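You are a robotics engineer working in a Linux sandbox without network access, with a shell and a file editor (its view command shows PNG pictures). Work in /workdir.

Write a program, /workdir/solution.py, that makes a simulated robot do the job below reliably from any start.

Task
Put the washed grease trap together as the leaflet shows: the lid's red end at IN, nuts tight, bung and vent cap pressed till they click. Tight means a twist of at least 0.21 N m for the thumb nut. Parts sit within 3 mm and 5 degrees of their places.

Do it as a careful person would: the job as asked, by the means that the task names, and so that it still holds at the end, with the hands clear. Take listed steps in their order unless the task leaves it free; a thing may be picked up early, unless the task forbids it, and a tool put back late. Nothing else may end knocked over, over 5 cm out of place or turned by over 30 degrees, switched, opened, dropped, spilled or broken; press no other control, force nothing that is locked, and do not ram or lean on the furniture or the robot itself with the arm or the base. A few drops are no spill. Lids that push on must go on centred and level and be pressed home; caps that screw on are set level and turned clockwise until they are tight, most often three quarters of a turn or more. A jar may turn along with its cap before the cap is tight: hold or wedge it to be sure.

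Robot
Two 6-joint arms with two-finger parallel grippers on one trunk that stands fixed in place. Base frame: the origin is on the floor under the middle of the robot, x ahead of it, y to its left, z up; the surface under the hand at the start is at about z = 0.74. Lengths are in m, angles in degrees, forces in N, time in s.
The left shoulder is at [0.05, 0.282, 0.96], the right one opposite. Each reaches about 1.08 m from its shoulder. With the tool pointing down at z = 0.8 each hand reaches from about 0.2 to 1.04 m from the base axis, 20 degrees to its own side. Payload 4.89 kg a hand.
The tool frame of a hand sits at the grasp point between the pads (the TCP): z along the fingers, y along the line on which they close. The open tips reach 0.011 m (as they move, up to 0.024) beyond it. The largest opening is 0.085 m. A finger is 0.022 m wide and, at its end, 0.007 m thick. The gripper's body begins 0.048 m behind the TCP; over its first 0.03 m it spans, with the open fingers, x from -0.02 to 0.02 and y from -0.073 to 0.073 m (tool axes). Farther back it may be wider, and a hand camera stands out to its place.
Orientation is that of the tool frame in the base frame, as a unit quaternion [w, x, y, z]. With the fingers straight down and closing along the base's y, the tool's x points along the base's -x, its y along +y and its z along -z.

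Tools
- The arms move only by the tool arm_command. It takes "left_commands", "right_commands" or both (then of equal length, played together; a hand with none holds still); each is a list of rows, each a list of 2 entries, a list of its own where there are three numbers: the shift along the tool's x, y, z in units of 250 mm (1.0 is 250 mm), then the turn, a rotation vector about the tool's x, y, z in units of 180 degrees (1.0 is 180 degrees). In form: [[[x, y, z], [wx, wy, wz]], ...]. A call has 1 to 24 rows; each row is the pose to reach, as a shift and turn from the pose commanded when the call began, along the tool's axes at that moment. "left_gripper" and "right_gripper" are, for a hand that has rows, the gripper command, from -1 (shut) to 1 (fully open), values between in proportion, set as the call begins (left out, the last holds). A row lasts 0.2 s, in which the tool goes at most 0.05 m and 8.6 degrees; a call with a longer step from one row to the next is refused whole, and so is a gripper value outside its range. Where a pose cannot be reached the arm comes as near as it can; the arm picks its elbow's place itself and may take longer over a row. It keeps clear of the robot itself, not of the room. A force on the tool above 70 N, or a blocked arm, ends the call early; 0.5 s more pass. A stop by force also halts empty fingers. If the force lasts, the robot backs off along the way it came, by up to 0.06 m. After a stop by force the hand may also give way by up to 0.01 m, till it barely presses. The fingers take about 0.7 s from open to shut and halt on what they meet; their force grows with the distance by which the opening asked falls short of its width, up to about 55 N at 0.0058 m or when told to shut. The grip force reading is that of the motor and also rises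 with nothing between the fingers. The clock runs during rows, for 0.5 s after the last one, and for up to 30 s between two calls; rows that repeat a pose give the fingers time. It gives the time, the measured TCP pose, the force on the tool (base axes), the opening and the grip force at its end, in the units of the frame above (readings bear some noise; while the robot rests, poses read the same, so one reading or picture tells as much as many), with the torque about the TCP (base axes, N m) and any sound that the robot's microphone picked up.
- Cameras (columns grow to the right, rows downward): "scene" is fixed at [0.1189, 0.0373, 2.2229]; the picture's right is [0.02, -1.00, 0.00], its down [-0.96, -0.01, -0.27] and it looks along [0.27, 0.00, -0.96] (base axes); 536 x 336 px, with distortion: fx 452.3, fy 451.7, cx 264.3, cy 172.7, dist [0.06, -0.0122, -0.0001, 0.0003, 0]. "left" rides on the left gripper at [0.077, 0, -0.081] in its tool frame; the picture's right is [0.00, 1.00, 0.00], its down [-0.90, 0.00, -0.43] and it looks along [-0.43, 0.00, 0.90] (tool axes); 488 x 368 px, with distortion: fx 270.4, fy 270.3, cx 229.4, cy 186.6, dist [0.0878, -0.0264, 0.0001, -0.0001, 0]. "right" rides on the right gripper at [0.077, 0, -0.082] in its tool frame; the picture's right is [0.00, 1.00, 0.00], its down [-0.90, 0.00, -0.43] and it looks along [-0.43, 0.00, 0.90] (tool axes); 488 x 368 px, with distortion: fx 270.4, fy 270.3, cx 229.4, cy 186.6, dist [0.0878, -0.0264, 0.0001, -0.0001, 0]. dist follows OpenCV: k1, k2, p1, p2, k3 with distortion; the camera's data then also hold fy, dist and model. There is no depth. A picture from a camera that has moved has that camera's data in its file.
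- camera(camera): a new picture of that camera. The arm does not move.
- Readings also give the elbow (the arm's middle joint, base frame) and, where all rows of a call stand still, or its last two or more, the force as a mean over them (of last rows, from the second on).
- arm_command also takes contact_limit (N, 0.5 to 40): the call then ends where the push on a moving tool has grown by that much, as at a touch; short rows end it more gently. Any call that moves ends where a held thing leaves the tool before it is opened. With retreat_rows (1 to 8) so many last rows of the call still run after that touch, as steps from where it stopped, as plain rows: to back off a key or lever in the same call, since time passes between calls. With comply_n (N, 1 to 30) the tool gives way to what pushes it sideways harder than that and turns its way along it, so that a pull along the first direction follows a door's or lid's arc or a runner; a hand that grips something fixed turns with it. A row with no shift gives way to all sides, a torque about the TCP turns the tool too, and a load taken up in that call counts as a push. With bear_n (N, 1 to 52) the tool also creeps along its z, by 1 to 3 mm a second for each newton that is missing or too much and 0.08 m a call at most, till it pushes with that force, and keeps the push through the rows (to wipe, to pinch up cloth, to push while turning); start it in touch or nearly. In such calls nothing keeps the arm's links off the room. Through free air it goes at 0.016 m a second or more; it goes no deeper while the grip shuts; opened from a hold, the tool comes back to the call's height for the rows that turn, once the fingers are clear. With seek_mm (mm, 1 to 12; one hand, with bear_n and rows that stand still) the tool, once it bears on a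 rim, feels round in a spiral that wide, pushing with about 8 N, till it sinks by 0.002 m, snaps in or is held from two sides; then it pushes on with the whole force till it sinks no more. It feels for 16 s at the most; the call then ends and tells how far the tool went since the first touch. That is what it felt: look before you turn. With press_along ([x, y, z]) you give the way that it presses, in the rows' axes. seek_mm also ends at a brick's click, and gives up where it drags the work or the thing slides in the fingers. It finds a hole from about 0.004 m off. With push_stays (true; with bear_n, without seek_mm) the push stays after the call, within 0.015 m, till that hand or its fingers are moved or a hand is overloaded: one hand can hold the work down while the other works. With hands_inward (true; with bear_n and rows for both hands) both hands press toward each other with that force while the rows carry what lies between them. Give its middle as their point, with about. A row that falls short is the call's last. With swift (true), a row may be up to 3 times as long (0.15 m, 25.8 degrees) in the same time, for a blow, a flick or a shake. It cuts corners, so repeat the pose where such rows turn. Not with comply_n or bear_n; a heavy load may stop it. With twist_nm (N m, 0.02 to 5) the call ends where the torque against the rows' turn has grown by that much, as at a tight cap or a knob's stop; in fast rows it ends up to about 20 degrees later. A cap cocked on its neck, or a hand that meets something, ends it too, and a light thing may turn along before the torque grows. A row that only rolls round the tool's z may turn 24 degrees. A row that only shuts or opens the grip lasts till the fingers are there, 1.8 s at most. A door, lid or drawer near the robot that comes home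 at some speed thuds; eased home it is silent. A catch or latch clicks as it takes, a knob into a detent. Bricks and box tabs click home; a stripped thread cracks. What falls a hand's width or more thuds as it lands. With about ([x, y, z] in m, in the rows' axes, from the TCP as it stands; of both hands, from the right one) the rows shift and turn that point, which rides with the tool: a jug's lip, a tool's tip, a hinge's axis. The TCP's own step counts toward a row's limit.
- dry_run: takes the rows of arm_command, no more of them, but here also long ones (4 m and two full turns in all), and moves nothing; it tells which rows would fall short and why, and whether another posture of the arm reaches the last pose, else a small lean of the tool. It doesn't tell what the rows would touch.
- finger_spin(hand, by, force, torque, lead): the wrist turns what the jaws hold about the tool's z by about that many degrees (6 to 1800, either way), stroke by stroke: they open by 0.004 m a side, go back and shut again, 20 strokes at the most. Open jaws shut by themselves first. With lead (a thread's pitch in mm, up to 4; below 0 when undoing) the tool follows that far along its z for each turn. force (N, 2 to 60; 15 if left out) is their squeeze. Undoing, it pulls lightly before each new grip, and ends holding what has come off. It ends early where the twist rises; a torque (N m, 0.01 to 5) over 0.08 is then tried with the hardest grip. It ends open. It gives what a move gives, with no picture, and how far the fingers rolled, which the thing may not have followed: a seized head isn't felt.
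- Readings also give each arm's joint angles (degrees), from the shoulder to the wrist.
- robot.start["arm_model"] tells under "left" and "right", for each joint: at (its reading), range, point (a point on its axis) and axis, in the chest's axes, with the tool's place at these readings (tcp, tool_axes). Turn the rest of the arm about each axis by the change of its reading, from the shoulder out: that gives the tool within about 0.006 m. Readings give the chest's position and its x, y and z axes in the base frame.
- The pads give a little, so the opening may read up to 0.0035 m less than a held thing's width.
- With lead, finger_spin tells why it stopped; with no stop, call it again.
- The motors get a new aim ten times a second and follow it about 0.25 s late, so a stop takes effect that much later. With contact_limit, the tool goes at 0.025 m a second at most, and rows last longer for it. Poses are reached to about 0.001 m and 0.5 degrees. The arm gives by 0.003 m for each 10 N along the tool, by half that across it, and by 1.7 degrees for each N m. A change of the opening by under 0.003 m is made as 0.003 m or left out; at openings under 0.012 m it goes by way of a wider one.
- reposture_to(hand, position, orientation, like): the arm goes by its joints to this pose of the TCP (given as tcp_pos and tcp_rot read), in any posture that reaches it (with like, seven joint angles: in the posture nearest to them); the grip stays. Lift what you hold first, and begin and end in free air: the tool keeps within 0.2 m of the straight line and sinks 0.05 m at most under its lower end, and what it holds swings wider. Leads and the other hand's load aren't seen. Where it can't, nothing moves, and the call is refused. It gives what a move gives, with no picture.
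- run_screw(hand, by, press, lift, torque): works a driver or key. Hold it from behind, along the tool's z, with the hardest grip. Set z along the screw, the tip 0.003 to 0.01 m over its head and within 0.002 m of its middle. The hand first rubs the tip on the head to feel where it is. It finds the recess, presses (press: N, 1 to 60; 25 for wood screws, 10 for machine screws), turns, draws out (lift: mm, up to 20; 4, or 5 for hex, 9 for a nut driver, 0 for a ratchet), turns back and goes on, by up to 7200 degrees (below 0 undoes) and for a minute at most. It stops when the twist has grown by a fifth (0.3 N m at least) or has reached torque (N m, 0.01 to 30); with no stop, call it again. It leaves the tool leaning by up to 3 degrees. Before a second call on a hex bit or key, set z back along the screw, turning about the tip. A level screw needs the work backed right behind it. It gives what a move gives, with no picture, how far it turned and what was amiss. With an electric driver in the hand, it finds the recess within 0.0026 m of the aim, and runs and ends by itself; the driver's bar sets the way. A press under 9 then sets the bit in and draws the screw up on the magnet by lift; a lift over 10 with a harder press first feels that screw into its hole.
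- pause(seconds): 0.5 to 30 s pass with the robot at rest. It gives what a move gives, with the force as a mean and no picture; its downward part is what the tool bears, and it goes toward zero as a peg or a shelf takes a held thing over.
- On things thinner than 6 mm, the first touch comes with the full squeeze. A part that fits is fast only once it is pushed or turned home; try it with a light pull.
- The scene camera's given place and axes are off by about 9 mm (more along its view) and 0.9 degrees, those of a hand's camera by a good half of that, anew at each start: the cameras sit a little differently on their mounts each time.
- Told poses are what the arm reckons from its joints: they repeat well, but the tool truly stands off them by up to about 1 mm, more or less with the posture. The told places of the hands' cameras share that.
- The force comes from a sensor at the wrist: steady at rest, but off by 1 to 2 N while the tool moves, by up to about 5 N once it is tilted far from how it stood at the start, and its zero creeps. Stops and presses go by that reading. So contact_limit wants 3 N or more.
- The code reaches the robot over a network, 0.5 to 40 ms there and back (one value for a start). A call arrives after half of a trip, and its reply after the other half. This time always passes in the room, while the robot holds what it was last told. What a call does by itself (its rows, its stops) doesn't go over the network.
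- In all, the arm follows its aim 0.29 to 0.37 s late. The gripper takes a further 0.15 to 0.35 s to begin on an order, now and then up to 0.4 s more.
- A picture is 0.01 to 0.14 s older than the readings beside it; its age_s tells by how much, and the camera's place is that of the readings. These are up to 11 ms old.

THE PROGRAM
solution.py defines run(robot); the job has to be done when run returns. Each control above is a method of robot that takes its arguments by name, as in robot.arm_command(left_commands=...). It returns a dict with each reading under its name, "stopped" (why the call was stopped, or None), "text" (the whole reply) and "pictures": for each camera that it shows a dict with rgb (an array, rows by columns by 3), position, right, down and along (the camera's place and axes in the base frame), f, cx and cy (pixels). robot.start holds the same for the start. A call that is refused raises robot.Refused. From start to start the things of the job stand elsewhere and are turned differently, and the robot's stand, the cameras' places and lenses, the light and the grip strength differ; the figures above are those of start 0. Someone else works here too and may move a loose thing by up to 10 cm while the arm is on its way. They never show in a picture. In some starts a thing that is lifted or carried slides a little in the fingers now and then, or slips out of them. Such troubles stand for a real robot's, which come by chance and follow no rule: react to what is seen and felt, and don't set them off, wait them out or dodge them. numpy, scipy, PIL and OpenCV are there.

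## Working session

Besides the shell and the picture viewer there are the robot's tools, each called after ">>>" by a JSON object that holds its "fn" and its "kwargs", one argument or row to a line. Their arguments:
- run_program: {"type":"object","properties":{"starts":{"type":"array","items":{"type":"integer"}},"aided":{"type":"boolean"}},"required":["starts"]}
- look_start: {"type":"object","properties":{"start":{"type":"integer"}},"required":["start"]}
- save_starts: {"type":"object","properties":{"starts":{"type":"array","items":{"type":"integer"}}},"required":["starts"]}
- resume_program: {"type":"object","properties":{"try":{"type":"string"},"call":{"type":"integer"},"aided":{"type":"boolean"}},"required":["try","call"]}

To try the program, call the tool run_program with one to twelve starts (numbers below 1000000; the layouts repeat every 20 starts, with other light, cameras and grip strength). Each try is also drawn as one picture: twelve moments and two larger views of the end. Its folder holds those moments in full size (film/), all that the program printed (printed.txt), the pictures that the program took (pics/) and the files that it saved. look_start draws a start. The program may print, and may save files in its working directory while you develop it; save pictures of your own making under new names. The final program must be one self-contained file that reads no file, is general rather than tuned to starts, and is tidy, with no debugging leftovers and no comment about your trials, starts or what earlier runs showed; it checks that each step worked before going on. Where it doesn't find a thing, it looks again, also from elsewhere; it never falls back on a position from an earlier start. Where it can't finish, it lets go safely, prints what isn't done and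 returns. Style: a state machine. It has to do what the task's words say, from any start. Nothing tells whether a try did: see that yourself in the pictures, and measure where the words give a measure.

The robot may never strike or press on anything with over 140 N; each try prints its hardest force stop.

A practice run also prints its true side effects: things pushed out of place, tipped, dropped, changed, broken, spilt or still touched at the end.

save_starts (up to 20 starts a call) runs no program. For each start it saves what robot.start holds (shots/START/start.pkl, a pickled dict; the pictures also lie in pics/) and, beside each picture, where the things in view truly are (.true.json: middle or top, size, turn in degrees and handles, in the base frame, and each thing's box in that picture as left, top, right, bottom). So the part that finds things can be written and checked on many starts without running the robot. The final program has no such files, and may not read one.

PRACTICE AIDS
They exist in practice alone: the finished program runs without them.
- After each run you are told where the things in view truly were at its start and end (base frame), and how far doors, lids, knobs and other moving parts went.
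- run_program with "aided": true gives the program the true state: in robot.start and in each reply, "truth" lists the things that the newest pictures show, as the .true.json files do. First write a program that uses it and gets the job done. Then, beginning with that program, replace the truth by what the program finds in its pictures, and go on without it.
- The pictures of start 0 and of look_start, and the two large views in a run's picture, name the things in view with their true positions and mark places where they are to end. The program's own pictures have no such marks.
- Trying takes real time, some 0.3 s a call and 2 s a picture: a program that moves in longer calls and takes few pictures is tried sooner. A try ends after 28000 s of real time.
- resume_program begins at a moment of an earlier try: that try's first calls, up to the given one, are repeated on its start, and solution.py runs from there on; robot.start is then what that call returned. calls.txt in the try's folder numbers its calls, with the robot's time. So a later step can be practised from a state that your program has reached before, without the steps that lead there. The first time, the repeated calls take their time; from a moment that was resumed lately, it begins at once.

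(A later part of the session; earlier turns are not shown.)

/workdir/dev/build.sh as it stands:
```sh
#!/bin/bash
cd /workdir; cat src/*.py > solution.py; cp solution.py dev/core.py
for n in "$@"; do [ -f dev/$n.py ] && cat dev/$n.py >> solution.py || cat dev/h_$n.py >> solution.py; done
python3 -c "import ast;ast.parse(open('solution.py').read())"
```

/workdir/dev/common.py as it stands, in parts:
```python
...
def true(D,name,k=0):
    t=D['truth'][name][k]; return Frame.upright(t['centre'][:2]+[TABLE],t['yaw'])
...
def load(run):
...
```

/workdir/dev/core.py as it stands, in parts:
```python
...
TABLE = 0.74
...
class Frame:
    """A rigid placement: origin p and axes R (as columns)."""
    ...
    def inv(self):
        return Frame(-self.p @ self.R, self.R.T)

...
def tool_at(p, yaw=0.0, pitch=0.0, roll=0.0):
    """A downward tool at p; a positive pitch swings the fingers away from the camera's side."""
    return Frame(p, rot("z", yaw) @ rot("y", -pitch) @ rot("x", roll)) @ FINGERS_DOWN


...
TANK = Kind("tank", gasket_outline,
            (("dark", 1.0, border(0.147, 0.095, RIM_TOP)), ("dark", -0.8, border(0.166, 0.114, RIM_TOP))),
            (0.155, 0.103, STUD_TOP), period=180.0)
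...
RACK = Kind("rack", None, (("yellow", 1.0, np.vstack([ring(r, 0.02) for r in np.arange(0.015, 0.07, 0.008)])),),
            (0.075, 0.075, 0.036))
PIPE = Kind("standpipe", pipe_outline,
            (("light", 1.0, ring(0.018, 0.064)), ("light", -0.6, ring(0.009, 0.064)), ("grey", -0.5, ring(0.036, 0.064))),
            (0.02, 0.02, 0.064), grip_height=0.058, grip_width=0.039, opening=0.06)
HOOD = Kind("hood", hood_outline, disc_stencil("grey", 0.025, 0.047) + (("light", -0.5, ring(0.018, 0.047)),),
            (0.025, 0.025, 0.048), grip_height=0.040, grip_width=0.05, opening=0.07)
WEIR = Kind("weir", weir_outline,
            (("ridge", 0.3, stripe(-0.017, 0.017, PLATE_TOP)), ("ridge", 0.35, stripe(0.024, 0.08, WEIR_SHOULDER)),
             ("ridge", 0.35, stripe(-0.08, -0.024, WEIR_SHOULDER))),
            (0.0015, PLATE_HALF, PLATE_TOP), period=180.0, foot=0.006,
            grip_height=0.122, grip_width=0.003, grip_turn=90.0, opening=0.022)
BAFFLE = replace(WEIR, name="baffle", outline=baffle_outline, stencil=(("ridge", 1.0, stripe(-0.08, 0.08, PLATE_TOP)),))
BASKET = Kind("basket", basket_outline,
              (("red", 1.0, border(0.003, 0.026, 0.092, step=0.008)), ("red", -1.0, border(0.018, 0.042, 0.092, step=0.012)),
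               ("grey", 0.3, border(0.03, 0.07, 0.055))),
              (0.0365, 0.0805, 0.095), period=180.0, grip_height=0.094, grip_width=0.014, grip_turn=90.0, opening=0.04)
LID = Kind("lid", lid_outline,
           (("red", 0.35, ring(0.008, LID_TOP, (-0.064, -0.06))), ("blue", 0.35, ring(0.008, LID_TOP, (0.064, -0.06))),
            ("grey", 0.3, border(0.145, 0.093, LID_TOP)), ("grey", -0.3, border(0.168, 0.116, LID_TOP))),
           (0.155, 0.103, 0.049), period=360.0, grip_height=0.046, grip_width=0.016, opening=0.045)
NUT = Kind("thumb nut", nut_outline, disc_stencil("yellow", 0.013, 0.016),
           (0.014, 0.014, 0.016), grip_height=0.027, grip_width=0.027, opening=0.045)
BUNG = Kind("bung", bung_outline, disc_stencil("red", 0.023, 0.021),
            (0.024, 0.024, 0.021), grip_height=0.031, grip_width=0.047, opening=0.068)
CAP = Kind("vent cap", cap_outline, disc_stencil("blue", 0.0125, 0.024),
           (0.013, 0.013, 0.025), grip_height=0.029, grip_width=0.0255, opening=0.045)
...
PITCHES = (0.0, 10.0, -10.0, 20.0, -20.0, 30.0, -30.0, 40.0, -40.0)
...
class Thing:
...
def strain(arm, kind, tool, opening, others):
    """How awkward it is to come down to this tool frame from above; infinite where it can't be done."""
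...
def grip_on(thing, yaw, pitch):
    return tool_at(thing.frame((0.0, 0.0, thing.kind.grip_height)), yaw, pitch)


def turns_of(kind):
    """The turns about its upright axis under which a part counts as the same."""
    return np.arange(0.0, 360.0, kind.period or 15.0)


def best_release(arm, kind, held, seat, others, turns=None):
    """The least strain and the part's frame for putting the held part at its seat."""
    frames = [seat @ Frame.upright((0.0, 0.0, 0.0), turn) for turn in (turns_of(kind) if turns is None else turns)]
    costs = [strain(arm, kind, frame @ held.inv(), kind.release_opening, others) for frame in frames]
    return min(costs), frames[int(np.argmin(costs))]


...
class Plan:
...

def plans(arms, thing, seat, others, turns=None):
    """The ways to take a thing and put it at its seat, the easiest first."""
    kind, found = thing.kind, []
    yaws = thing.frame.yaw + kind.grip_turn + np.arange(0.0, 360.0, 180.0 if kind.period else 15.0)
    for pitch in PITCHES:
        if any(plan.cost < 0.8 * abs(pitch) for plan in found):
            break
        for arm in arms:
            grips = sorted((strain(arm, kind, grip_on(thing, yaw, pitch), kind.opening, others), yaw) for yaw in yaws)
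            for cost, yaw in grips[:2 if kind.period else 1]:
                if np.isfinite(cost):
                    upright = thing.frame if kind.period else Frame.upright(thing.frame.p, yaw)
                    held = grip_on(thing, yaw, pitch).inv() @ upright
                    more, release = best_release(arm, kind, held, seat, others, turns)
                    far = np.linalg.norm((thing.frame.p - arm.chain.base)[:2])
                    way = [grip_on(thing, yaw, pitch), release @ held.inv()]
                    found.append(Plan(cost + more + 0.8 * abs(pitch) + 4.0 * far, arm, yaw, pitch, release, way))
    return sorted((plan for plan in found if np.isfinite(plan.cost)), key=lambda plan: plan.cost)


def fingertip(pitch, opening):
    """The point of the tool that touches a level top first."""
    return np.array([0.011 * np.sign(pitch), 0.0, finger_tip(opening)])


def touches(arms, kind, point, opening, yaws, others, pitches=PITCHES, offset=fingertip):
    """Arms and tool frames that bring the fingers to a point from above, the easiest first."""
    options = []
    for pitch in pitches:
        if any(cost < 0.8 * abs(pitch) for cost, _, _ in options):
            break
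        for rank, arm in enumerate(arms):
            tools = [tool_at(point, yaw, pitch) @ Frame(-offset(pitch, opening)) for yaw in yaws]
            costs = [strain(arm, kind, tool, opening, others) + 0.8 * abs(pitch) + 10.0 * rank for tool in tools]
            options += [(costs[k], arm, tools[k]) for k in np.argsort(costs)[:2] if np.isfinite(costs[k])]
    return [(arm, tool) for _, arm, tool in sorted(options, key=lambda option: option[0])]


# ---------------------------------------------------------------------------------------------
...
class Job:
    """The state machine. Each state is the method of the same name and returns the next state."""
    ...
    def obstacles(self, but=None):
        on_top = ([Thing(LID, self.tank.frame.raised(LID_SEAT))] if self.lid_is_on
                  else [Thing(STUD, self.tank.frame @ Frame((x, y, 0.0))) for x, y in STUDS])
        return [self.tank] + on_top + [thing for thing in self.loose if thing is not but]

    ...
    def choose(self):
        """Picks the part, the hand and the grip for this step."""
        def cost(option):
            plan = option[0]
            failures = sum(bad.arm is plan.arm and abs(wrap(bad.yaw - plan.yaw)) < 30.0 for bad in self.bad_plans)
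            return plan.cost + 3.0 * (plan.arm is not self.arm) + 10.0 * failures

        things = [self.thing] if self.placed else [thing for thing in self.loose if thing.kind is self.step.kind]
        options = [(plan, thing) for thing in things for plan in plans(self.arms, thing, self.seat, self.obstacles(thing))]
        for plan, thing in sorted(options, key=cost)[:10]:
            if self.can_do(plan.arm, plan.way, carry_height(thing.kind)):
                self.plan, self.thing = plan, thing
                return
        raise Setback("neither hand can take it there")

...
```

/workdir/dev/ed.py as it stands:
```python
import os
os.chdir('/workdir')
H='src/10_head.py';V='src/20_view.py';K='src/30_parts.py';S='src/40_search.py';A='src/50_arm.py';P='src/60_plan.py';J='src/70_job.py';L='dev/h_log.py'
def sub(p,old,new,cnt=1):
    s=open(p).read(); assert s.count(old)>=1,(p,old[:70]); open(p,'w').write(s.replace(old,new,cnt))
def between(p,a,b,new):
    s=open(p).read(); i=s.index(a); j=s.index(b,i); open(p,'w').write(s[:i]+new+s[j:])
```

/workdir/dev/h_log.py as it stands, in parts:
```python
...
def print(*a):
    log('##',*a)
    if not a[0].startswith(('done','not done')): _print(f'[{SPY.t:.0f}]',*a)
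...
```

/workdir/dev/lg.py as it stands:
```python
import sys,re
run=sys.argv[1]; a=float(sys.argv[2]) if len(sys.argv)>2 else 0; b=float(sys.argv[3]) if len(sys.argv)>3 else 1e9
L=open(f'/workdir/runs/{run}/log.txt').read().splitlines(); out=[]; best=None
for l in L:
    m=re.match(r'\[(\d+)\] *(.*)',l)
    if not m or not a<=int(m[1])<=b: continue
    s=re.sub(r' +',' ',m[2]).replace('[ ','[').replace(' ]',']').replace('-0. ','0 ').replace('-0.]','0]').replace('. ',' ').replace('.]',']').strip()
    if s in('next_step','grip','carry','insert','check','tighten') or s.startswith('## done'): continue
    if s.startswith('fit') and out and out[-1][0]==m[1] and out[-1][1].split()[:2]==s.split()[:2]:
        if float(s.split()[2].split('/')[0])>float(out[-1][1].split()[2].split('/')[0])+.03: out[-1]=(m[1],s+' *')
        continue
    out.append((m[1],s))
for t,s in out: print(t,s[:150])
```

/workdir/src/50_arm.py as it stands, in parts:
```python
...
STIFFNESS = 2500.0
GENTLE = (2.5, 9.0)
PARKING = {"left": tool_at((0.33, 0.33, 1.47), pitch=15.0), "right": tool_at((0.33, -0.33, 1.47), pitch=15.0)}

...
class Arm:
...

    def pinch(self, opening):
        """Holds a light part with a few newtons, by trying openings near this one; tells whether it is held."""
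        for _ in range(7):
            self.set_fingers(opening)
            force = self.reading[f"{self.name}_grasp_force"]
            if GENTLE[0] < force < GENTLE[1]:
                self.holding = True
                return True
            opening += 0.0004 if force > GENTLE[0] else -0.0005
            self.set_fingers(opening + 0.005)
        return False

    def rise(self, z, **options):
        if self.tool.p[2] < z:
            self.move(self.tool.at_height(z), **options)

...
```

```bash
cd /workdir
cat > /tmp/e.py <<'E'
from ed import *
sub(A,"GENTLE = (2.5, 9.0)\n","")
between(A,"    def pinch(self, opening):","    def rise(self","")
between(P,"def plans(","def fingertip",'''def plans(arm, thing, seat, others):
    """The ways in which this arm can take a thing and put it at its seat, with as little pitch as is useful."""
    kind, found = thing.kind, []
    yaws = thing.frame.yaw + kind.grip_turn + np.arange(0.0, 360.0, 180.0 if kind.period else 15.0)
    far = np.linalg.norm((thing.frame.p - arm.chain.base)[:2])
    for pitch in PITCHES:
        if any(plan.cost < 0.8 * abs(pitch) + 4.0 * far for plan in found):
            break
        grips = sorted((strain(arm, kind, grip_on(thing, yaw, pitch), kind.opening, others), yaw) for yaw in yaws)
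        for cost, yaw in grips[:2 if kind.period else 1]:
            if np.isfinite(cost):
                upright = thing.frame if kind.period else Frame.upright(thing.frame.p, yaw)
                held = grip_on(thing, yaw, pitch).inv() @ upright
                more, release = best_release(arm, kind, held, seat, others)
                way = [grip_on(thing, yaw, pitch), release @ held.inv()]
                found.append(Plan(cost + more + 0.8 * abs(pitch) + 4.0 * far, arm, yaw, pitch, release, way))
    return [plan for plan in found if np.isfinite(plan.cost)]


''')
sub(P,"def best_release(arm, kind, held, seat, others, turns=None):","def best_release(arm, kind, held, seat, others):")
sub(P,"for turn in (turns_of(kind) if turns is None else turns)]","for turn in turns_of(kind)]")
between(P,"    options = []\n    for pitch in pitches:","    return [(arm, tool) for _",'''    options = []
    for rank, arm in enumerate(arms):
        least = np.inf
        for pitch in pitches:
            if least < 0.8 * abs(pitch):
                break
            tools = [tool_at(point, yaw, pitch) @ Frame(-offset(pitch, opening)) for yaw in yaws]
            costs = [strain(arm, kind, tool, opening, others) + 0.8 * abs(pitch) for tool in tools]
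            options += [(costs[k] + 10.0 * rank, arm, tools[k]) for k in np.argsort(costs)[:2] if np.isfinite(costs[k])]
            least = min(least, *costs)
''')
sub(J,"        options = [(plan, thing) for thing in things for plan in plans(self.arms, thing, self.seat, self.obstacles(thing))]\n",
"""        options = [(plan, thing) for thing in things for arm in self.arms
                   for plan in plans(arm, thing, self.seat, self.obstacles(thing))]
""")
E
cd dev && PYTHONPATH=. python3 /tmp/e.py && ./build.sh log
cat > /workdir/dev/t9.py <<'E'
from common import *
import json,time
TN={'grease trap tank':TANK,'baffle holder':RACK,'standpipe':PIPE,'pipe hood':HOOD,'weir plate':WEIR,'baffle plate':BAFFLE,'scrap basket':BASKET,'grease trap lid':LID,'thumb nut':NUT,'inspection bung':BUNG,'vent cap':CAP}
class Rb: pass
def truth_of(s):
    th=[];seen=[]
    for c in('scene','left','right'):
        j=json.load(open(f'../shots/{s}/pics/000_{c}.true.json')); j=j if isinstance(j,list) else j['things']
        for t in j:
            if t['name'] in TN and t['centre'] not in seen: seen.append(t['centre']); k=TN[t['name']]; th.append(Thing(k,Frame.upright(t['centre'][:2]+[TABLE+k.foot],t['yaw'])))
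    return th
def job_of(s):
    r=Rb(); r.start=pickle.load(open(f'../shots/{s}/start.pkl','rb')); J=Job(r); th=truth_of(s)
    J.tank=[t for t in th if t.kind is TANK][0]; J.loose=[t for t in th if t.kind is not TANK]; return J
if __name__=='__main__':
  for s in map(int,sys.argv[1:]):
    J=job_of(s); o=[]; t0=time.time()
    while J.todo:
        st=J.step; k=st.kind; e=k.name[-4:]+':'
        ts=[t for t in J.loose if t.kind is k]
        op=sorted([(p,t) for t in ts for a in J.arms for p in plans(a,t,J.seat,J.obstacles(t))],key=lambda x:x[0].cost)
        if not ts: e+='?'
        elif not op: e+='FAIL'
        else:
            p,t=op[0]; J.loose.remove(t); cross=t.frame.p[1]*(1 if p.arm.name=='left' else -1)<-0.12
            e+=f"{p.arm.name[0]}{int(p.pitch) or ''}({p.cost:.0f})"
            if cross:
                alt=[q for q,u in op if u is t and q.arm is not p.arm]
                e+=f"X{np.round(t.frame.p[:2],2).tolist()}"+(f"alt{alt[0].pitch:.0f}({alt[0].cost:.0f})" if alt else 'NOALT')
        o.append(e); J.todo.pop(0)
    print(s,' '.join(o),f'{time.time()-t0:.0f}s',flush=True)
E
cd /workdir/dev; (python3 t9.py 0 1 2 3 4 5 6 7 8 9 > /tmp/a.txt & python3 t9.py 10 11 12 13 14 15 16 17 18 19 > /tmp/b.txt; wait); cat /tmp/a.txt /tmp/b.txt
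```

```text
0 pipe:r(6) hood:l(6)X[0.41, -0.14]alt0(6) weir:r(7) ffle:r(8) ffle:r(5) sket:r(12) lid:l(10)  nut:l(2)  nut:l(2)  nut:l10(20)  nut:l10(23) bung:r(9)  cap:l(7) 26s
1 pipe:r(5) hood:r(5) weir:r(8) ffle:r(8) ffle:r(5) sket:l(11) lid:l(7)  nut:r(3)X[0.32, 0.2]alt0(4)  nut:r(5)X[0.38, 0.37]alt0(8)  nut:l(14)  nut:l10(19) bung:l(10)  cap:r(6) 20s
2 pipe:l(6)X[0.28, -0.17]alt0(6) hood:l(6)X[0.29, -0.31]alt-10(18) weir:r(7) ffle:r(8) ffle:r(5) sket:r(12) lid:l(8)  nut:l(2)  nut:l(2)  nut:r(3)X[0.28, 0.17]alt0(5)  nut:r(3)X[0.22, 0.21]alt-10(16) bung:r(8)  cap:l(7)X[0.23, -0.15]alt0(10) 16s
3 pipe:r(5) hood:r(5) weir:l(6)X[0.62, -0.17]alt0(8) ffle:l(8)X[0.6, -0.21]alt0(10) ffle:r(6) sket:l(12) lid:l(7)  nut:r(3)X[0.34, 0.24]alt0(5)  nut:r(4)X[0.36, 0.33]alt0(7)  nut:l10(13)  nut:r20(24)X[0.39, 0.27]alt10(27) bung:l(10)  cap:r(6) 22s
4 pipe:r(4) hood:r(5) weir:l(6)X[0.64, -0.13]alt0(10) ffle:l(8)X[0.61, -0.16]alt0(12) ffle:l(4)X[0.59, -0.2]alt0(10) sket:l(13) lid:l(8)  nut:r(3)X[0.3, 0.27]alt0(10)  nut:r(6)X[0.32, 0.38]alt-10(20)  nut:l(11)  nut:r10(13)X[0.34, 0.18]alt0(14) bung:l(9)  cap:r(5) 24s
5 pipe:r(5) hood:l(6)X[0.32, -0.28]alt0(11) weir:l(7)X[0.59, -0.22]alt0(8) ffle:r(9) ffle:r(6) sket:l(20) lid:l(6)  nut:r(3)X[0.3, 0.3]alt0(11)  nut:l(9)  nut:l10(16)  nut:l20(21) bung:r(8)  cap:r(6) 20s
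6 pipe:r(5) hood:r(5) weir:r(7) ffle:r(9) ffle:r(6) sket:l(12) lid:l(8)  nut:l(2)  nut:l(2)  nut:l(4)  nut:r10(23)X[0.38, 0.29]alt10(24) bung:r(8)  cap:r(6) 18s
7 pipe:r10(12) hood:l(4)X[0.38, -0.2]alt0(9) weir:r(8) ffle:r(9) ffle:r(5) sket:r(14) lid:l(13)  nut:l(2)  nut:l(3)  nut:l(4)  nut:l(5) bung:l(8)  cap:l(6) 22s
8 pipe:r(4) hood:r(4) weir:l(6)X[0.56, -0.13]alt0(9) ffle:l(8)X[0.55, -0.17]alt0(10) ffle:l(5)X[0.54, -0.21]alt0(11) sket:l(13) lid:l(8)  nut:r(3)X[0.25, 0.27]alt-10(19)  nut:r(9)X[0.27, 0.39]alt-20(27)  nut:r20(22)X[0.32, 0.22]alt10(29)  nut:r20(22)X[0.32, 0.16]alt20(25) bung:l(9)  cap:r(6)X[0.24, 0.16]alt0(12) 31s
9 pipe:l(4) hood:l(4) weir:r20(34) ffle:r10(22) ffle:r30(32) sket:l10(34) lid:l(9)  nut:l(2)  nut:l(3)  nut:l10(10)  nut:l(5) bung:l(8)  cap:r(8) 29s
10 pipe:r(6) hood:r(6) weir:r(8) ffle:r(8) ffle:r10(13) sket:l(14)X[0.61, -0.13]alt10(30) lid:l(7)  nut:l(2)  nut:l(2)  nut:l(2)  nut:l20(22) bung:r10(20)X[0.51, 0.18]alt10(20)  cap:r(7) 22s
11 pipe:l(7)X[0.33, -0.27]alt0(10) hood:r(9) weir:r(6) ffle:r(8) ffle:r(4) sket:r(12) lid:l(8)  nut:l(2)  nut:l(2)  nut:l(2)  nut:l(2) bung:r10(19)  cap:r(6) 14s
12 pipe:l(7)X[0.42, -0.12]alt10(14) hood:l(7) weir:l(6) ffle:l(8) ffle:l(5)X[0.57, -0.13]NOALT sket:l(11) lid:l(8)  nut:l(2)  nut:l(2)  nut:l(4)  nut:l10(13) bung:l(10)  cap:l(7) 42s
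13 pipe:r(11) hood:r(5) weir:l(6) ffle:l(8)X[0.6, -0.15]alt0(10) ffle:l(4)X[0.58, -0.19]alt20(23) sket:l(19) lid:l(7)  nut:l(2)  nut:l(4)  nut:l(2)  nut:l20(25) bung:l(13)  cap:r(7)X[0.39, 0.13]alt0(7) 27s
14 pipe:r(5) hood:r(4) weir:r(7) ffle:r(9) ffle:r(6) sket:l(11) lid:l(7)  nut:r(3)X[0.28, 0.16]alt0(5)  nut:r(12)X[0.35, 0.36]alt0(15)  nut:r10(16)X[0.34, 0.21]alt10(18)  nut:r20(24)X[0.35, 0.3]alt40(51) bung:r10(19)  cap:r(6) 23s
15 pipe:l(5) hood:l(5)X[0.53, -0.16]alt40(40) weir:l(10) ffle:l(16)X[0.68, -0.15]NOALT ffle:l10(21)X[0.69, -0.19]NOALT sket:l(14) lid:l(7)  nut:l(3)  nut:r(3)X[0.39, 0.21]alt0(5)  nut:l(2)  nut:l(4) bung:r(8)X[0.4, 0.14]alt0(10)  cap:l(5) 45s
16 pipe:r(5) hood:r(5) weir:r(7) ffle:r(8) ffle:r(5) sket:l(12)X[0.66, -0.14]alt0(13) lid:l(6)  nut:l(2)  nut:r(4)X[0.31, 0.26]alt0(8)  nut:l(13)  nut:l20(21) bung:r(8)  cap:r(6) 18s
17 pipe:r(5) hood:r(5) weir:l10(21) ffle:r10(21) ffle:r30(37) sket:l(12) lid:l(8)  nut:l(2)  nut:l(2)  nut:l10(12)  nut:l20(22) bung:l(11)  cap:r(7) 27s
18 pipe:r10(14) hood:r(7) weir:l(11)X[0.7, -0.13]alt0(18) ffle:r(9) ffle:l10(13)X[0.69, -0.17]alt20(22) sket:l(11) lid:l(9)  nut:l(2)  nut:l(2)  nut:l(2)  nut:l10(12) bung:l(10)  cap:r(7) 27s
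19 pipe:r(4) hood:l(6)X[0.32, -0.26]alt0(10) weir:r(7) ffle:r(9) ffle:r(6) sket:l(12) lid:l(7)  nut:r(3)X[0.25, 0.16]alt0(6)  nut:r(3)X[0.25, 0.36]alt-20(29)  nut:r20(24)X[0.29, 0.28]alt40(59)  nut:r20(23)X[0.29, 0.22]alt20(32) bung:r(8)  cap:r(6) 25s
```

>>> {"fn": "run_program", "kwargs": {
  "starts": [402,404,405,406,407,408,411,412,414,415,418,419]
}}

```text
start 402: the program ran to its end; ended at 1378 s after 573 calls; force stops 0; side effects: none; picture: runs/021_start402/film.png
truly, at the start (base frame, m): grease trap tank middle [0.463, 0.074, 0.819], turned -93.0 degrees; baffle plate middle [0.498, -0.325, 0.811], turned -82.0 degrees; weir plate middle [0.492, -0.284, 0.811], turned -82.0 degrees; baffle plate middle [0.503, -0.365, 0.811], turned -82.0 degrees; scrap basket middle [0.513, -0.173, 0.787], turned -87.0 degrees; standpipe middle [0.285, -0.168, 0.772], turned 175.0 degrees; pipe hood middle [0.293, -0.31, 0.764], turned 164.0 degrees; grease trap lid middle [0.489, 0.388, 0.764], turned 175.0 degrees; thumb nut middle [0.279, 0.168, 0.748], turned 76.0 degrees; thumb nut middle [0.22, 0.208, 0.748], turned 100.0 degrees; thumb nut middle [0.286, 0.106, 0.748], turned 158.0 degrees; thumb nut middle [0.253, 0.029, 0.748], turned 0.0 degrees; inspection bung middle [0.266, -0.03, 0.75], turned 16.0 degrees; vent cap middle [0.229, -0.147, 0.752], turned 173.0 degrees; grease trap leaflet middle [0.761, -0.006, 0.873], turned -84.0 degrees; baffle holder middle [0.497, -0.323, 0.758], turned -82.0 degrees
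truly, at the end (base frame, m): 
[778] thumb nut 2 tight: it slipped out of the fingers
[1066] thumb nut 3 tight: the right arm fell short of its aim
[1330] thumb nut 4 tight: the thumb nut is not in sight
[1341] thumb nut 4 tight: the thumb nut is not in sight
[1352] thumb nut 4 tight: the thumb nut is not in sight
[1363] thumb nut 4 tight: the thumb nut is not in sight
[1374] thumb nut 4 tight: the thumb nut is not in sight

start 404: the program ran to its end; ended at 1600 s after 591 calls; force stops 0; side effects: none; picture: runs/021_start404/film.png
truly, at the start (base frame, m): grease trap tank middle [0.506, 0.245, 0.819], turned -93.0 degrees; baffle plate middle [0.614, -0.163, 0.811], turned -123.0 degrees; weir plate middle [0.637, -0.128, 0.811], turned -123.0 degrees; baffle plate middle [0.593, -0.196, 0.811], turned -123.0 degrees; scrap basket middle [0.6, -0.001, 0.787], turned -77.0 degrees; standpipe middle [0.312, -0.066, 0.772], turned -138.0 degrees; pipe hood middle [0.428, -0.008, 0.764], turned 166.0 degrees; grease trap lid middle [0.439, 0.573, 0.764], turned 4.0 degrees; thumb nut middle [0.316, 0.381, 0.748], turned 101.0 degrees; thumb nut middle [0.324, 0.327, 0.748], turned -115.0 degrees; thumb nut middle [0.305, 0.266, 0.748], turned 88.0 degrees; thumb nut middle [0.338, 0.176, 0.748], turned 179.0 degrees; inspection bung middle [0.322, 0.102, 0.75], turned 152.0 degrees; vent cap middle [0.296, -0.005, 0.752], turned 28.0 degrees; grease trap leaflet middle [0.806, 0.32, 0.873], turned -99.0 degrees; baffle holder middle [0.615, -0.161, 0.758], turned -123.0 degrees
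truly, at the end (base frame, m): grease trap tank middle [0.505, 0.246, 0.819], turned -93.0 degrees; grease trap lid middle [0.504, 0.246, 0.905], turned -93.0 degrees; thumb nut middle [0.416, 0.36, 0.893], turned 84.0 degrees; thumb nut middle [0.406, 0.14, 0.893], turned -139.0 degrees; thumb nut middle [0.594, 0.131, 0.893], turned 53.0 degrees; thumb nut middle [0.604, 0.351, 0.893], turned 171.0 degrees; inspection bung middle [0.509, 0.346, 0.889], turned -121.0 degrees; vent cap middle [0.5, 0.146, 0.898], turned 25.0 degrees
[135] hood on the standpipe: the hood is not where it was
[1600] the grease trap is put together

start 405: the program ran to its end; ended at 1569 s after 586 calls; force stops 0; side effects: none; picture: runs/021_start405/film.png
truly, at the start (base frame, m): grease trap tank middle [0.523, 0.133, 0.819], turned -90.0 degrees; baffle plate middle [0.566, -0.252, 0.811], turned -122.0 degrees; weir plate middle [0.588, -0.216, 0.811], turned -122.0 degrees; baffle plate middle [0.544, -0.286, 0.811], turned -122.0 degrees; scrap basket middle [0.446, -0.09, 0.787], turned -92.0 degrees; standpipe middle [0.395, -0.242, 0.772], turned -1.0 degrees; pipe hood middle [0.322, -0.283, 0.764], turned -85.0 degrees; grease trap lid middle [0.534, 0.467, 0.764], turned 3.0 degrees; thumb nut middle [0.305, 0.298, 0.748], turned 167.0 degrees; thumb nut middle [0.354, 0.233, 0.748], turned 120.0 degrees; thumb nut middle [0.37, 0.175, 0.748], turned -120.0 degrees; thumb nut middle [0.377, 0.087, 0.748], turned 120.0 degrees; inspection bung middle [0.341, 0.008, 0.75], turned 93.0 degrees; vent cap middle [0.296, -0.119, 0.752], turned -12.0 degrees; baffle holder middle [0.567, -0.25, 0.758], turned -122.0 degrees; grease trap leaflet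 middle [0.78, 0.121, 0.873], turned -89.0 degrees
truly, at the end (base frame, m): grease trap tank middle [0.523, 0.133, 0.819], turned -90.0 degrees; scrap basket middle [0.524, 0.234, 0.827], turned -90.0 degrees; grease trap lid middle [0.522, 0.132, 0.905], turned -90.0 degrees; thumb nut middle [0.617, 0.023, 0.893], turned 118.0 degrees; thumb nut middle [0.429, 0.243, 0.893], turned 132.0 degrees; thumb nut middle [0.617, 0.243, 0.893], turned -80.0 degrees; thumb nut middle [0.429, 0.023, 0.893], turned 144.0 degrees; inspection bung middle [0.523, 0.232, 0.889], turned 108.0 degrees; vent cap middle [0.522, 0.032, 0.898], turned 4.0 degrees
[1569] the grease trap is put together

start 406: the program ran to its end; ended at 1585 s after 583 calls; force stops 0; side effects: none; picture: runs/021_start406/film.png
truly, at the start (base frame, m): grease trap tank middle [0.537, 0.138, 0.819], turned -87.0 degrees; baffle plate middle [0.594, -0.248, 0.811], turned -60.0 degrees; weir plate middle [0.573, -0.211, 0.811], turned -60.0 degrees; baffle plate middle [0.614, -0.282, 0.811], turned -60.0 degrees; scrap basket middle [0.531, -0.097, 0.787], turned -96.0 degrees; standpipe middle [0.394, -0.168, 0.772], turned 88.0 degrees; pipe hood middle [0.424, -0.253, 0.764], turned 105.0 degrees; grease trap lid middle [0.546, 0.475, 0.764], turned -163.0 degrees; thumb nut middle [0.379, 0.29, 0.748], turned 37.0 degrees; thumb nut middle [0.355, 0.231, 0.748], turned -84.0 degrees; thumb nut middle [0.362, 0.155, 0.748], turned -55.0 degrees; thumb nut middle [0.354, 0.089, 0.748], turned -16.0 degrees; inspection bung middle [0.36, 0.013, 0.75], turned 130.0 degrees; vent cap middle [0.381, -0.085, 0.752], turned -144.0 degrees; baffle holder middle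 [0.593, -0.246, 0.758], turned -60.0 degrees; grease trap leaflet middle [0.824, 0.067, 0.873], turned -84.0 degrees
truly, at the end (base frame, m): grease trap tank middle [0.536, 0.137, 0.819], turned -87.0 degrees; grease trap lid middle [0.534, 0.136, 0.905], turned -87.0 degrees; thumb nut middle [0.448, 0.022, 0.893], turned 53.0 degrees; thumb nut middle [0.623, 0.252, 0.893], turned -90.0 degrees; thumb nut middle [0.435, 0.242, 0.893], turned -55.0 degrees; thumb nut middle [0.636, 0.033, 0.893], turned -32.0 degrees; inspection bung middle [0.529, 0.236, 0.889], turned 104.0 degrees; vent cap middle [0.54, 0.036, 0.898], turned -141.0 degrees
[261] baffle in the slot towards OUT: it slipped out of the fingers
[1585] the grease trap is put together

start 407: the program ran to its end; ended at 1701 s after 658 calls; force stops 0; side effects: none; picture: runs/021_start407/film.png
truly, at the start (base frame, m): grease trap tank middle [0.596, 0.164, 0.819], turned 5.0 degrees; baffle plate middle [0.589, -0.213, 0.811], turned -80.0 degrees; weir plate middle [0.582, -0.172, 0.811], turned -80.0 degrees; baffle plate middle [0.596, -0.252, 0.811], turned -80.0 degrees; scrap basket middle [0.664, -0.049, 0.787], turned -100.0 degrees; standpipe middle [0.45, -0.009, 0.772], turned -47.0 degrees; pipe hood middle [0.376, -0.202, 0.764], turned -171.0 degrees; grease trap lid middle [0.517, 0.509, 0.764], turned -172.0 degrees; thumb nut middle [0.464, 0.334, 0.748], turned 109.0 degrees; thumb nut middle [0.374, 0.276, 0.748], turned -27.0 degrees; thumb nut middle [0.342, 0.211, 0.748], turned -78.0 degrees; thumb nut middle [0.323, 0.15, 0.748], turned 141.0 degrees; inspection bung middle [0.349, 0.057, 0.75], turned 94.0 degrees; vent cap middle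 [0.329, -0.094, 0.752], turned -41.0 degrees; baffle holder middle [0.589, -0.211, 0.758], turned -80.0 degrees; filter cup middle [0.585, -0.37, 0.755], turned -90.0 degrees
truly, at the end (base frame, m): grease trap tank middle [0.596, 0.164, 0.819], turned 5.0 degrees; grease trap lid middle [0.597, 0.165, 0.905], turned 5.0 degrees; thumb nut middle [0.495, 0.061, 0.893], turned 25.0 degrees; thumb nut middle [0.714, 0.08, 0.893], turned -29.0 degrees; thumb nut middle [0.478, 0.248, 0.893], turned -109.0 degrees; thumb nut middle [0.697, 0.267, 0.893], turned 149.0 degrees; inspection bung middle [0.497, 0.156, 0.889], turned 84.0 degrees; vent cap middle [0.697, 0.173, 0.898], turned -6.0 degrees
[142] hood on the standpipe: the hood is not between the fingers
[1068] thumb nut 3 tight: neither hand can take it there
[1701] the grease trap is put together

start 408: the program ran to its end; ended at 1881 s after 830 calls; force stops 0; side effects: none; picture: runs/021_start408/film.png
truly, at the start (base frame, m): grease trap tank middle [0.473, 0.267, 0.819], turned -93.0 degrees; baffle plate middle [0.549, -0.168, 0.811], turned -111.0 degrees; weir plate middle [0.564, -0.129, 0.811], turned -111.0 degrees; baffle plate middle [0.535, -0.206, 0.811], turned -111.0 degrees; scrap basket middle [0.491, 0.005, 0.787], turned 104.0 degrees; standpipe middle [0.338, -0.206, 0.772], turned 87.0 degrees; pipe hood middle [0.286, -0.107, 0.764], turned -4.0 degrees; grease trap lid middle [0.393, 0.603, 0.764], turned 1.0 degrees; thumb nut middle [0.271, 0.388, 0.748], turned 153.0 degrees; thumb nut middle [0.321, 0.218, 0.748], turned 27.0 degrees; thumb nut middle [0.254, 0.267, 0.748], turned 180.0 degrees; thumb nut middle [0.319, 0.159, 0.748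], turned -178.0 degrees; inspection bung middle [0.286, 0.1, 0.75], turned 82.0 degrees; vent cap middle [0.239, 0.163, 0.752], turned -166.0 degrees; baffle holder middle [0.55, -0.167, 0.758], turned -111.0 degrees; grease trap leaflet middle [0.733, 0.19, 0.873], turned -85.0 degrees
truly, at the end (base frame, m): grease trap tank middle [0.473, 0.268, 0.819], turned -93.0 degrees; scrap basket middle [0.479, 0.366, 0.827], turned 87.0 degrees; grease trap lid middle [0.473, 0.269, 0.905], turned -93.0 degrees; thumb nut middle [0.385, 0.382, 0.893], turned 139.0 degrees; thumb nut middle [0.572, 0.373, 0.893], turned 32.0 degrees; thumb nut middle [0.561, 0.153, 0.893], turned 152.0 degrees; thumb nut middle [0.374, 0.162, 0.893], turned 144.0 degrees; inspection bung middle [0.478, 0.369, 0.889], turned 169.0 degrees; vent cap middle [0.468, 0.169, 0.899], turned 176.0 degrees
[202] weir in the middle slot: it slipped out of the fingers
[249] weir in the middle slot: it slipped out of the fingers
[406] baffle in the slot towards IN: the baffle is not in sight
[1775] vent cap clicked on: it has not clicked
[1801] vent cap clicked on: it has not clicked
[1826] vent cap clicked on: it has not clicked
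[1850] vent cap clicked on: it has not clicked
[1876] vent cap clicked on: it has not clicked

start 411: the program ran to its end; ended at 1613 s after 627 calls; force stops 0; side effects: trap cowl on the floor; picture: runs/021_start411/film.png
truly, at the start (base frame, m): grease trap tank middle [0.599, 0.085, 0.819], turned 85.0 degrees; baffle plate middle [0.468, -0.323, 0.811], turned -97.0 degrees; weir plate middle [0.473, -0.281, 0.811], turned -97.0 degrees; baffle plate middle [0.463, -0.362, 0.811], turned -97.0 degrees; scrap basket middle [0.64, -0.187, 0.787], turned -90.0 degrees; standpipe middle [0.331, -0.274, 0.772], turned -158.0 degrees; pipe hood middle [0.455, -0.207, 0.764], turned -90.0 degrees; grease trap lid middle [0.498, 0.432, 0.764], turned 3.0 degrees; thumb nut middle [0.33, 0.148, 0.748], turned 161.0 degrees; thumb nut middle [0.404, 0.2, 0.748], turned 163.0 degrees; thumb nut middle [0.413, 0.114, 0.748], turned 151.0 degrees; thumb nut middle [0.379, 0.038, 0.748], turned 175.0 degrees; inspection bung middle [0.43, -0.039, 0.75], turned -166.0 degrees; vent cap middle [0.427, -0.109, 0.752], turned 29.0 degrees; baffle holder middle [0.468, -0.321, 0.758], turned -97.0 degrees; filter cup middle [0.585, -0.47, 0.755], turned -90.0 degrees
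truly, at the end (base frame, m): grease trap tank middle [0.599, 0.085, 0.819], turned 85.0 degrees; grease trap lid middle [0.6, 0.084, 0.905], turned 85.0 degrees; thumb nut middle [0.682, -0.033, 0.893], turned 152.0 degrees; thumb nut middle [0.515, 0.203, 0.893], turned 156.0 degrees; thumb nut middle [0.495, -0.016, 0.893], turned 119.0 degrees; thumb nut middle [0.702, 0.186, 0.893], turned 178.0 degrees; inspection bung middle [0.591, -0.015, 0.889], turned -156.0 degrees
[319] baffle in the slot towards IN: the baffle is not where it was
[1562] vent cap clicked on: it slipped out of the fingers
[1576] vent cap clicked on: the vent cap is not in sight
[1588] vent cap clicked on: the vent cap is not in sight
[1599] vent cap clicked on: the vent cap is not in sight
[1610] vent cap clicked on: the vent cap is not in sight

start 412: the program ran to its end; ended at 1593 s after 592 calls; force stops 0; side effects: none; picture: runs/021_start412/film.png
truly, at the start (base frame, m): grease trap tank middle [0.672, 0.301, 0.819], turned -86.0 degrees; baffle plate middle [0.579, -0.086, 0.811], turned -96.0 degrees; weir plate middle [0.584, -0.044, 0.811], turned -96.0 degrees; baffle plate middle [0.575, -0.126, 0.811], turned -96.0 degrees; scrap basket middle [0.581, 0.064, 0.787], turned 91.0 degrees; standpipe middle [0.417, -0.125, 0.772], turned -140.0 degrees; pipe hood middle [0.441, 0.027, 0.764], turned 113.0 degrees; grease trap lid middle [0.623, 0.611, 0.764], turned -3.0 degrees; thumb nut middle [0.398, 0.445, 0.748], turned -108.0 degrees; thumb nut middle [0.486, 0.4, 0.748], turned 61.0 degrees; thumb nut middle [0.521, 0.212, 0.748], turned -179.0 degrees; thumb nut middle [0.496, 0.327, 0.748], turned -157.0 degrees; inspection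 bung middle [0.431, 0.296, 0.75], turned 102.0 degrees; vent cap middle [0.393, 0.111, 0.752], turned -56.0 degrees; baffle holder middle [0.58, -0.084, 0.758], turned -96.0 degrees; bearing ring middle [0.525, -0.23, 0.744], turned -90.0 degrees
truly, at the end (base frame, m): grease trap tank middle [0.672, 0.302, 0.819], turned -86.0 degrees; grease trap lid middle [0.672, 0.303, 0.905], turned -87.0 degrees; thumb nut middle [0.758, 0.418, 0.893], turned -155.0 degrees; thumb nut middle [0.773, 0.198, 0.893], turned 18.0 degrees; thumb nut middle [0.585, 0.186, 0.893], turned 150.0 degrees; thumb nut middle [0.571, 0.406, 0.893], turned -162.0 degrees; inspection bung middle [0.666, 0.403, 0.889], turned 166.0 degrees; vent cap middle [0.678, 0.203, 0.898], turned -68.0 degrees
[1593] the grease trap is put together

start 414: the program ran to its end; ended at 1591 s after 614 calls; force stops 0; side effects: none; picture: runs/021_start414/film.png
truly, at the start (base frame, m): grease trap tank middle [0.496, 0.183, 0.819], turned -91.0 degrees; baffle plate middle [0.547, -0.231, 0.811], turned -67.0 degrees; weir plate middle [0.531, -0.192, 0.811], turned -67.0 degrees; baffle plate middle [0.563, -0.268, 0.811], turned -67.0 degrees; scrap basket middle [0.548, -0.072, 0.787], turned -107.0 degrees; standpipe middle [0.414, -0.063, 0.772], turned -61.0 degrees; pipe hood middle [0.355, -0.151, 0.764], turned -169.0 degrees; grease trap lid middle [0.501, 0.517, 0.764], turned 6.0 degrees; thumb nut middle [0.349, 0.356, 0.748], turned -78.0 degrees; thumb nut middle [0.354, 0.296, 0.748], turned 74.0 degrees; thumb nut middle [0.341, 0.207, 0.748], turned -163.0 degrees; thumb nut middle [0.28, 0.164, 0.748], turned 102.0 degrees; inspection bung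 middle [0.33, 0.079, 0.75], turned 99.0 degrees; vent cap middle [0.296, -0.062, 0.752], turned 133.0 degrees; grease trap leaflet middle [0.765, 0.133, 0.873], turned -87.0 degrees; baffle holder middle [0.546, -0.229, 0.758], turned -67.0 degrees
truly, at the end (base frame, m): grease trap tank middle [0.496, 0.184, 0.819], turned -91.0 degrees; scrap basket middle [0.498, 0.284, 0.827], turned -91.0 degrees; grease trap lid middle [0.497, 0.185, 0.905], turned -92.0 degrees; thumb nut middle [0.405, 0.296, 0.893], turned -117.0 degrees; thumb nut middle [0.4, 0.076, 0.893], turned 102.0 degrees; thumb nut middle [0.592, 0.292, 0.893], turned 174.0 degrees; thumb nut middle [0.588, 0.072, 0.893], turned 94.0 degrees; inspection bung middle [0.499, 0.285, 0.889], turned 113.0 degrees; vent cap middle [0.494, 0.085, 0.898], turned 131.0 degrees
[378] basket on its ledges: the basket is not between the fingers
[1591] the grease trap is put together

start 415: the program ran to its end; ended at 1549 s after 572 calls; force stops 0; side effects: none; picture: runs/021_start415/film.png
truly, at the start (base frame, m): grease trap tank middle [0.632, 0.298, 0.819], turned 55.0 degrees; baffle plate middle [0.685, -0.148, 0.811], turned -82.0 degrees; weir plate middle [0.68, -0.107, 0.811], turned -82.0 degrees; baffle plate middle [0.691, -0.188, 0.811], turned -82.0 degrees; scrap basket middle [0.581, 0.011, 0.787], turned 110.0 degrees; standpipe middle [0.403, -0.065, 0.772], turned -134.0 degrees; pipe hood middle [0.526, -0.157, 0.764], turned -7.0 degrees; grease trap lid middle [0.573, 0.621, 0.764], turned -2.0 degrees; thumb nut middle [0.406, 0.418, 0.748], turned -119.0 degrees; thumb nut middle [0.406, 0.331, 0.748], turned -45.0 degrees; thumb nut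 middle [0.395, 0.266, 0.748], turned 3.0 degrees; thumb nut middle [0.386, 0.207, 0.748], turned 57.0 degrees; inspection bung middle [0.405, 0.137, 0.75], turned 87.0 degrees; vent cap middle [0.379, 0.078, 0.752], turned -30.0 degrees; baffle holder middle [0.685, -0.146, 0.758], turned -82.0 degrees; bearing ring middle [0.525, -0.28, 0.744], turned -90.0 degrees
truly, at the end (base frame, m): grease trap tank middle [0.631, 0.298, 0.819], turned 55.0 degrees; grease trap lid middle [0.631, 0.296, 0.905], turned 55.0 degrees; thumb nut middle [0.771, 0.335, 0.893], turned -158.0 degrees; thumb nut middle [0.616, 0.441, 0.893], turned -51.0 degrees; thumb nut middle [0.492, 0.26, 0.893], turned -14.0 degrees; thumb nut middle [0.647, 0.154, 0.893], turned 69.0 degrees; inspection bung middle [0.574, 0.214, 0.889], turned 98.0 degrees; vent cap middle [0.688, 0.379, 0.898], turned 11.0 degrees
[1548] the grease trap is put together

start 418: the program ran to its end; ended at 1691 s after 658 calls; force stops 0; side effects: none; picture: runs/021_start418/film.png
truly, at the start (base frame, m): grease trap tank middle [0.627, 0.216, 0.819], turned -88.0 degrees; baffle plate middle [0.69, -0.168, 0.811], turned -102.0 degrees; weir plate middle [0.699, -0.127, 0.811], turned -102.0 degrees; baffle plate middle [0.682, -0.207, 0.811], turned -102.0 degrees; scrap basket middle [0.674, -0.022, 0.787], turned -96.0 degrees; standpipe middle [0.535, -0.007, 0.772], turned 73.0 degrees; pipe hood middle [0.553, -0.113, 0.764], turned -84.0 degrees; grease trap lid middle [0.699, 0.527, 0.764], turned 176.0 degrees; thumb nut middle [0.491, 0.468, 0.748], turned -167.0 degrees; thumb nut middle [0.428, 0.386, 0.748], turned -60.0 degrees; thumb nut middle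 [0.467, 0.231, 0.748], turned -92.0 degrees; thumb nut middle [0.41, 0.31, 0.748], turned -180.0 degrees; inspection bung middle [0.451, 0.139, 0.75], turned 0.0 degrees; vent cap middle [0.474, -0.009, 0.752], turned 118.0 degrees; baffle holder middle [0.691, -0.166, 0.758], turned -102.0 degrees; knurled nut middle [0.495, -0.28, 0.749], turned 90.0 degrees
truly, at the end (base frame, m): grease trap tank middle [0.626, 0.215, 0.819], turned -88.0 degrees; grease trap lid middle [0.627, 0.214, 0.905], turned -88.0 degrees; thumb nut middle [0.716, 0.329, 0.893], turned 143.0 degrees; thumb nut middle [0.725, 0.109, 0.893], turned -108.0 degrees; thumb nut middle [0.537, 0.101, 0.893], turned -125.0 degrees; thumb nut middle [0.528, 0.321, 0.893], turned 169.0 degrees; inspection bung middle [0.623, 0.314, 0.889], turned 78.0 degrees; vent cap middle [0.631, 0.114, 0.898], turned 105.0 degrees
[329] baffle in the slot towards IN: the baffle is not where it was
[1691] the grease trap is put together

start 419: the program ran to its end; ended at 1574 s after 596 calls; force stops 0; side effects: none; picture: runs/021_start419/film.png
truly, at the start (base frame, m): grease trap tank middle [0.435, 0.17, 0.819], turned -89.0 degrees; baffle plate middle [0.566, -0.21, 0.811], turned -62.0 degrees; weir plate middle [0.546, -0.173, 0.811], turned -62.0 degrees; baffle plate middle [0.585, -0.245, 0.811], turned -62.0 degrees; scrap basket middle [0.454, -0.064, 0.787], turned -92.0 degrees; standpipe middle [0.328, -0.154, 0.772], turned 15.0 degrees; pipe hood middle [0.317, -0.262, 0.764], turned -141.0 degrees; grease trap lid middle [0.445, 0.515, 0.764], turned -1.0 degrees; thumb nut middle [0.25, 0.365, 0.748], turned 67.0 degrees; thumb nut middle [0.291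, 0.276, 0.748], turned 50.0 degrees; thumb nut middle [0.29, 0.215, 0.748], turned -141.0 degrees; thumb nut middle [0.249, 0.155, 0.748], turned 90.0 degrees; inspection bung middle [0.262, 0.006, 0.75], turned 82.0 degrees; vent cap middle [0.233, -0.101, 0.752], turned -163.0 degrees; grease trap leaflet middle [0.688, 0.123, 0.873], turned -84.0 degrees; baffle holder middle [0.565, -0.208, 0.758], turned -62.0 degrees
truly, at the end (base frame, m): grease trap tank middle [0.435, 0.17, 0.819], turned -89.0 degrees; grease trap lid middle [0.436, 0.17, 0.905], turned -89.0 degrees; thumb nut middle [0.34, 0.279, 0.893], turned 54.0 degrees; thumb nut middle [0.528, 0.281, 0.893], turned 61.0 degrees; thumb nut middle [0.343, 0.059, 0.893], turned -106.0 degrees; thumb nut middle [0.531, 0.061, 0.893], turned 82.0 degrees; inspection bung middle [0.435, 0.27, 0.889], turned 98.0 degrees; vent cap middle [0.437, 0.07, 0.898], turned -163.0 degrees
[360] basket on its ledges: the basket is not between the fingers
[1574] the grease trap is put together
```

```bash
cd /workdir
python3 dev/lg.py 021_start402 740 1400 | cut -c1-230 | head -120
```

```text
750 feel True [109.9 94.2 185] F=[0.8 0.8 1.7] T=[-15.6 10.2 2]
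754 press 4.0 [109.9 94.2 184.9] F=[0.3 0.6 5.2] T=[-18.6 11 -1]
754 approach thumb nut 2 tight
754 plan left yaw 315 pitch 0.0 cost 2
769 fit nut 0.80/56 d=[0.3 0.3 0] 0.0
775 fit nut 1.00/56 d=[0 0 0] 0.0
778 STOP stopped in row 9 (left hand): the held thing left the tool; the commanded pose is now the measured one
778 ## thumb nut 2 tight: it slipped out of the fingers
778 recover
780 survey
792 stock [('rack', 496, -317), ('bung', 266, -32), ('thumb', 220, 208), ('thumb', 279, 168), ('vent ', 230, -148)]
792 approach thumb nut 2 tight
792 plan right yaw 60 pitch 0.0 cost 3
808 fit nut 0.73/56 d=[-0.2 -0.9 0] 0.0
812 fit nut 0.98/56 d=[-0.3 0.3 0] 0.0
819 fit nut 1.00/40 d=[0.1 -0.5 1.1] 0.0
819 fit lid 0.82/76 d=[0.5 0.1 0] 0.3
823 feel False [-110.2 -95.7 204.6] F=[-0.3 0.3 0] T=[-4.9 -3.2 1]
823 fit nut 0.97/40 d=[-0.1 0 0] 0.0
829 feel True [-109.6 -94.9 184.5] F=[-0.7 -0.2 0.8] T=[-3.8 -4.2 0]
832 press 6.0 [-110.6 -95.3 183.4] F=[-2.1 -3 6.8] T=[-13 0.4 0]
834 fit nut 0.97/40 d=[-0.1 0 0.1] 0.0
839 feel True [-111.4 -94.5 183.6] F=[-0.7 -0.6 0.2] T=[-9.7 -6.5 1]
842 press 6.0 [-111.5 -94.4 183.6] F=[1.2 -3.8 6.8] T=[-12.6 -9.6 3]
850 feel True [-109 -95.7 185.2] F=[-0.5 -0.3 1.1] T=[2.3 -5.9 2]
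851 press 6.0 [-109 -95.1 185.1] F=[0.5 -1.5 5.3] T=[-5.9 -3.3 1]
859 feel True [-111.1 -96 177.9] F=[-2.1 -0.8 0.1] T=[-9.5 -10.5 -3]
859 press 6.0 [-111.1 -96 177.9] F=[-2.1 -0.8 0.1] T=[-9.5 -10.5 -3]
860 feel True [-111.1 -96 177.9] F=[-0.6 -0.1 1.2] T=[-7.8 -4.4 0]
865 fit nut 0.80/56 d=[-1.2 -1.8 1.1] 0.0
940 spin 1040.0 None [-112.1 -95.2 176.5] F=[-0.2 0.3 0.2] T=[-5.9 -2.3 1]
1005 spin 900.0 None [-111.9 -95.3 174.2] F=[-0.4 0.2 -0.2] T=[-5.8 -5.3 0]
1042 spin 230.0 the twist at the wrist rose to the torque asked for [-112.2 -95.3 174] F=[-0.3 0.3 0.4] T=[-4.9 -2.2 -1]
1053 feel True [-110.2 -94.3 184.9] F=[-0.5 0.5 1.5] T=[-5.7 -7.3 2]
1056 press 4.0 [-110.2 -94.3 184.9] F=[0.8 -0.5 6.1] T=[-6.7 -7.3 1]
1057 approach thumb nut 3 tight
1057 plan right yaw 60 pitch 0.0 cost 3
1066 ## thumb nut 3 tight: the right arm fell short of its aim
1066 recover
1068 survey
1080 stock [('rack', 493, -320), ('bung', 267, -32), ('thumb', 221, 208), ('vent ', 230, -147)]
1080 approach thumb nut 3 tight
1084 dry run refuses right right hand would fall short: row 6, 7, 8, 9 (row 6: the arm would meet the other arm; short by 0.076 m and 0.0 degrees; another 
1084 plan left yaw 330 pitch -10.0 cost 17
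1096 fit nut 0.71/55 d=[-0.4 -0.2 0] 0.0
1102 fit nut 0.93/56 d=[-0.1 -0.1 0] 0.0
1111 fit nut 0.98/41 d=[-0.1 -0.1 0.2] 0.0
1111 fit lid 1.00/60 d=[0.1 0 0] 0.1
1114 feel False [-111.3 94.7 203.7] F=[0.4 1.3 -0.1] T=[-20.1 2 1]
1114 fit nut 0.78/41 d=[0 -0.1 -0.1] 0.0
1120 feel True [-110.4 94 183.3] F=[0.9 0.8 0] T=[-20.9 18 0]
1121 press 6.0 [-110.5 93.8 181.1] F=[0.9 1.1 -0.7] T=[-23.8 15.8 0]
1122 feel True [-110.6 93.7 177.7] F=[0 1.3 0.1] T=[-25.3 4.7 2]
1127 fit nut 0.86/56 d=[-0.8 -0.7 0.9] 0.0
1201 spin 1050.0 None [-110.7 92.6 176.4] F=[0.6 1.1 -0.1] T=[-18.4 7.1 0]
1266 spin 900.0 None [-111.2 92.2 175.9] F=[0.5 1.2 -0.4] T=[-19.2 4 1]
1304 spin 225.0 the twist at the wrist rose to the torque asked for [-111.3 92.8 175.6] F=[0.6 1.3 0.1] T=[-21.3 5.9 1]
1316 feel True [-110.2 94.6 184.8] F=[0.8 1 1.3] T=[-20.5 10 1]
1318 press 4.0 [-110.2 94.6 184.8] F=[0.5 0.4 5.5] T=[-23.5 9.8 1]
1319 approach thumb nut 4 tight
1319 survey
1330 stock [('rack', 496, -320), ('bung', 267, -31), ('vent ', 230, -148)]
1330 ## thumb nut 4 tight: the thumb nut is not in sight
1330 recover
1330 survey
1341 stock [('rack', 493, -320), ('bung', 266, -31), ('vent ', 230, -147)]
1341 ## thumb nut 4 tight: the thumb nut is not in sight
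1341 recover
1341 survey
1352 stock [('rack', 496, -317), ('bung', 267, -32), ('vent ', 230, -148)]
1352 ## thumb nut 4 tight: the thumb nut is not in sight
1352 recover
1352 survey
1363 stock [('rack', 493, -320), ('bung', 266, -32), ('vent ', 230, -147)]
1363 ## thumb nut 4 tight: the thumb nut is not in sight
1363 recover
1363 survey
1374 stock [('rack', 496, -320), ('bung', 267, -31), ('vent ', 229, -148)]
1374 ## thumb nut 4 tight: the thumb nut is not in sight
1374 recover
1374 withdraw
1378 ## not done: thumb nut 4 tight
1378 ## not done: bung clicked in
1378 ## not done: vent cap clicked on
```

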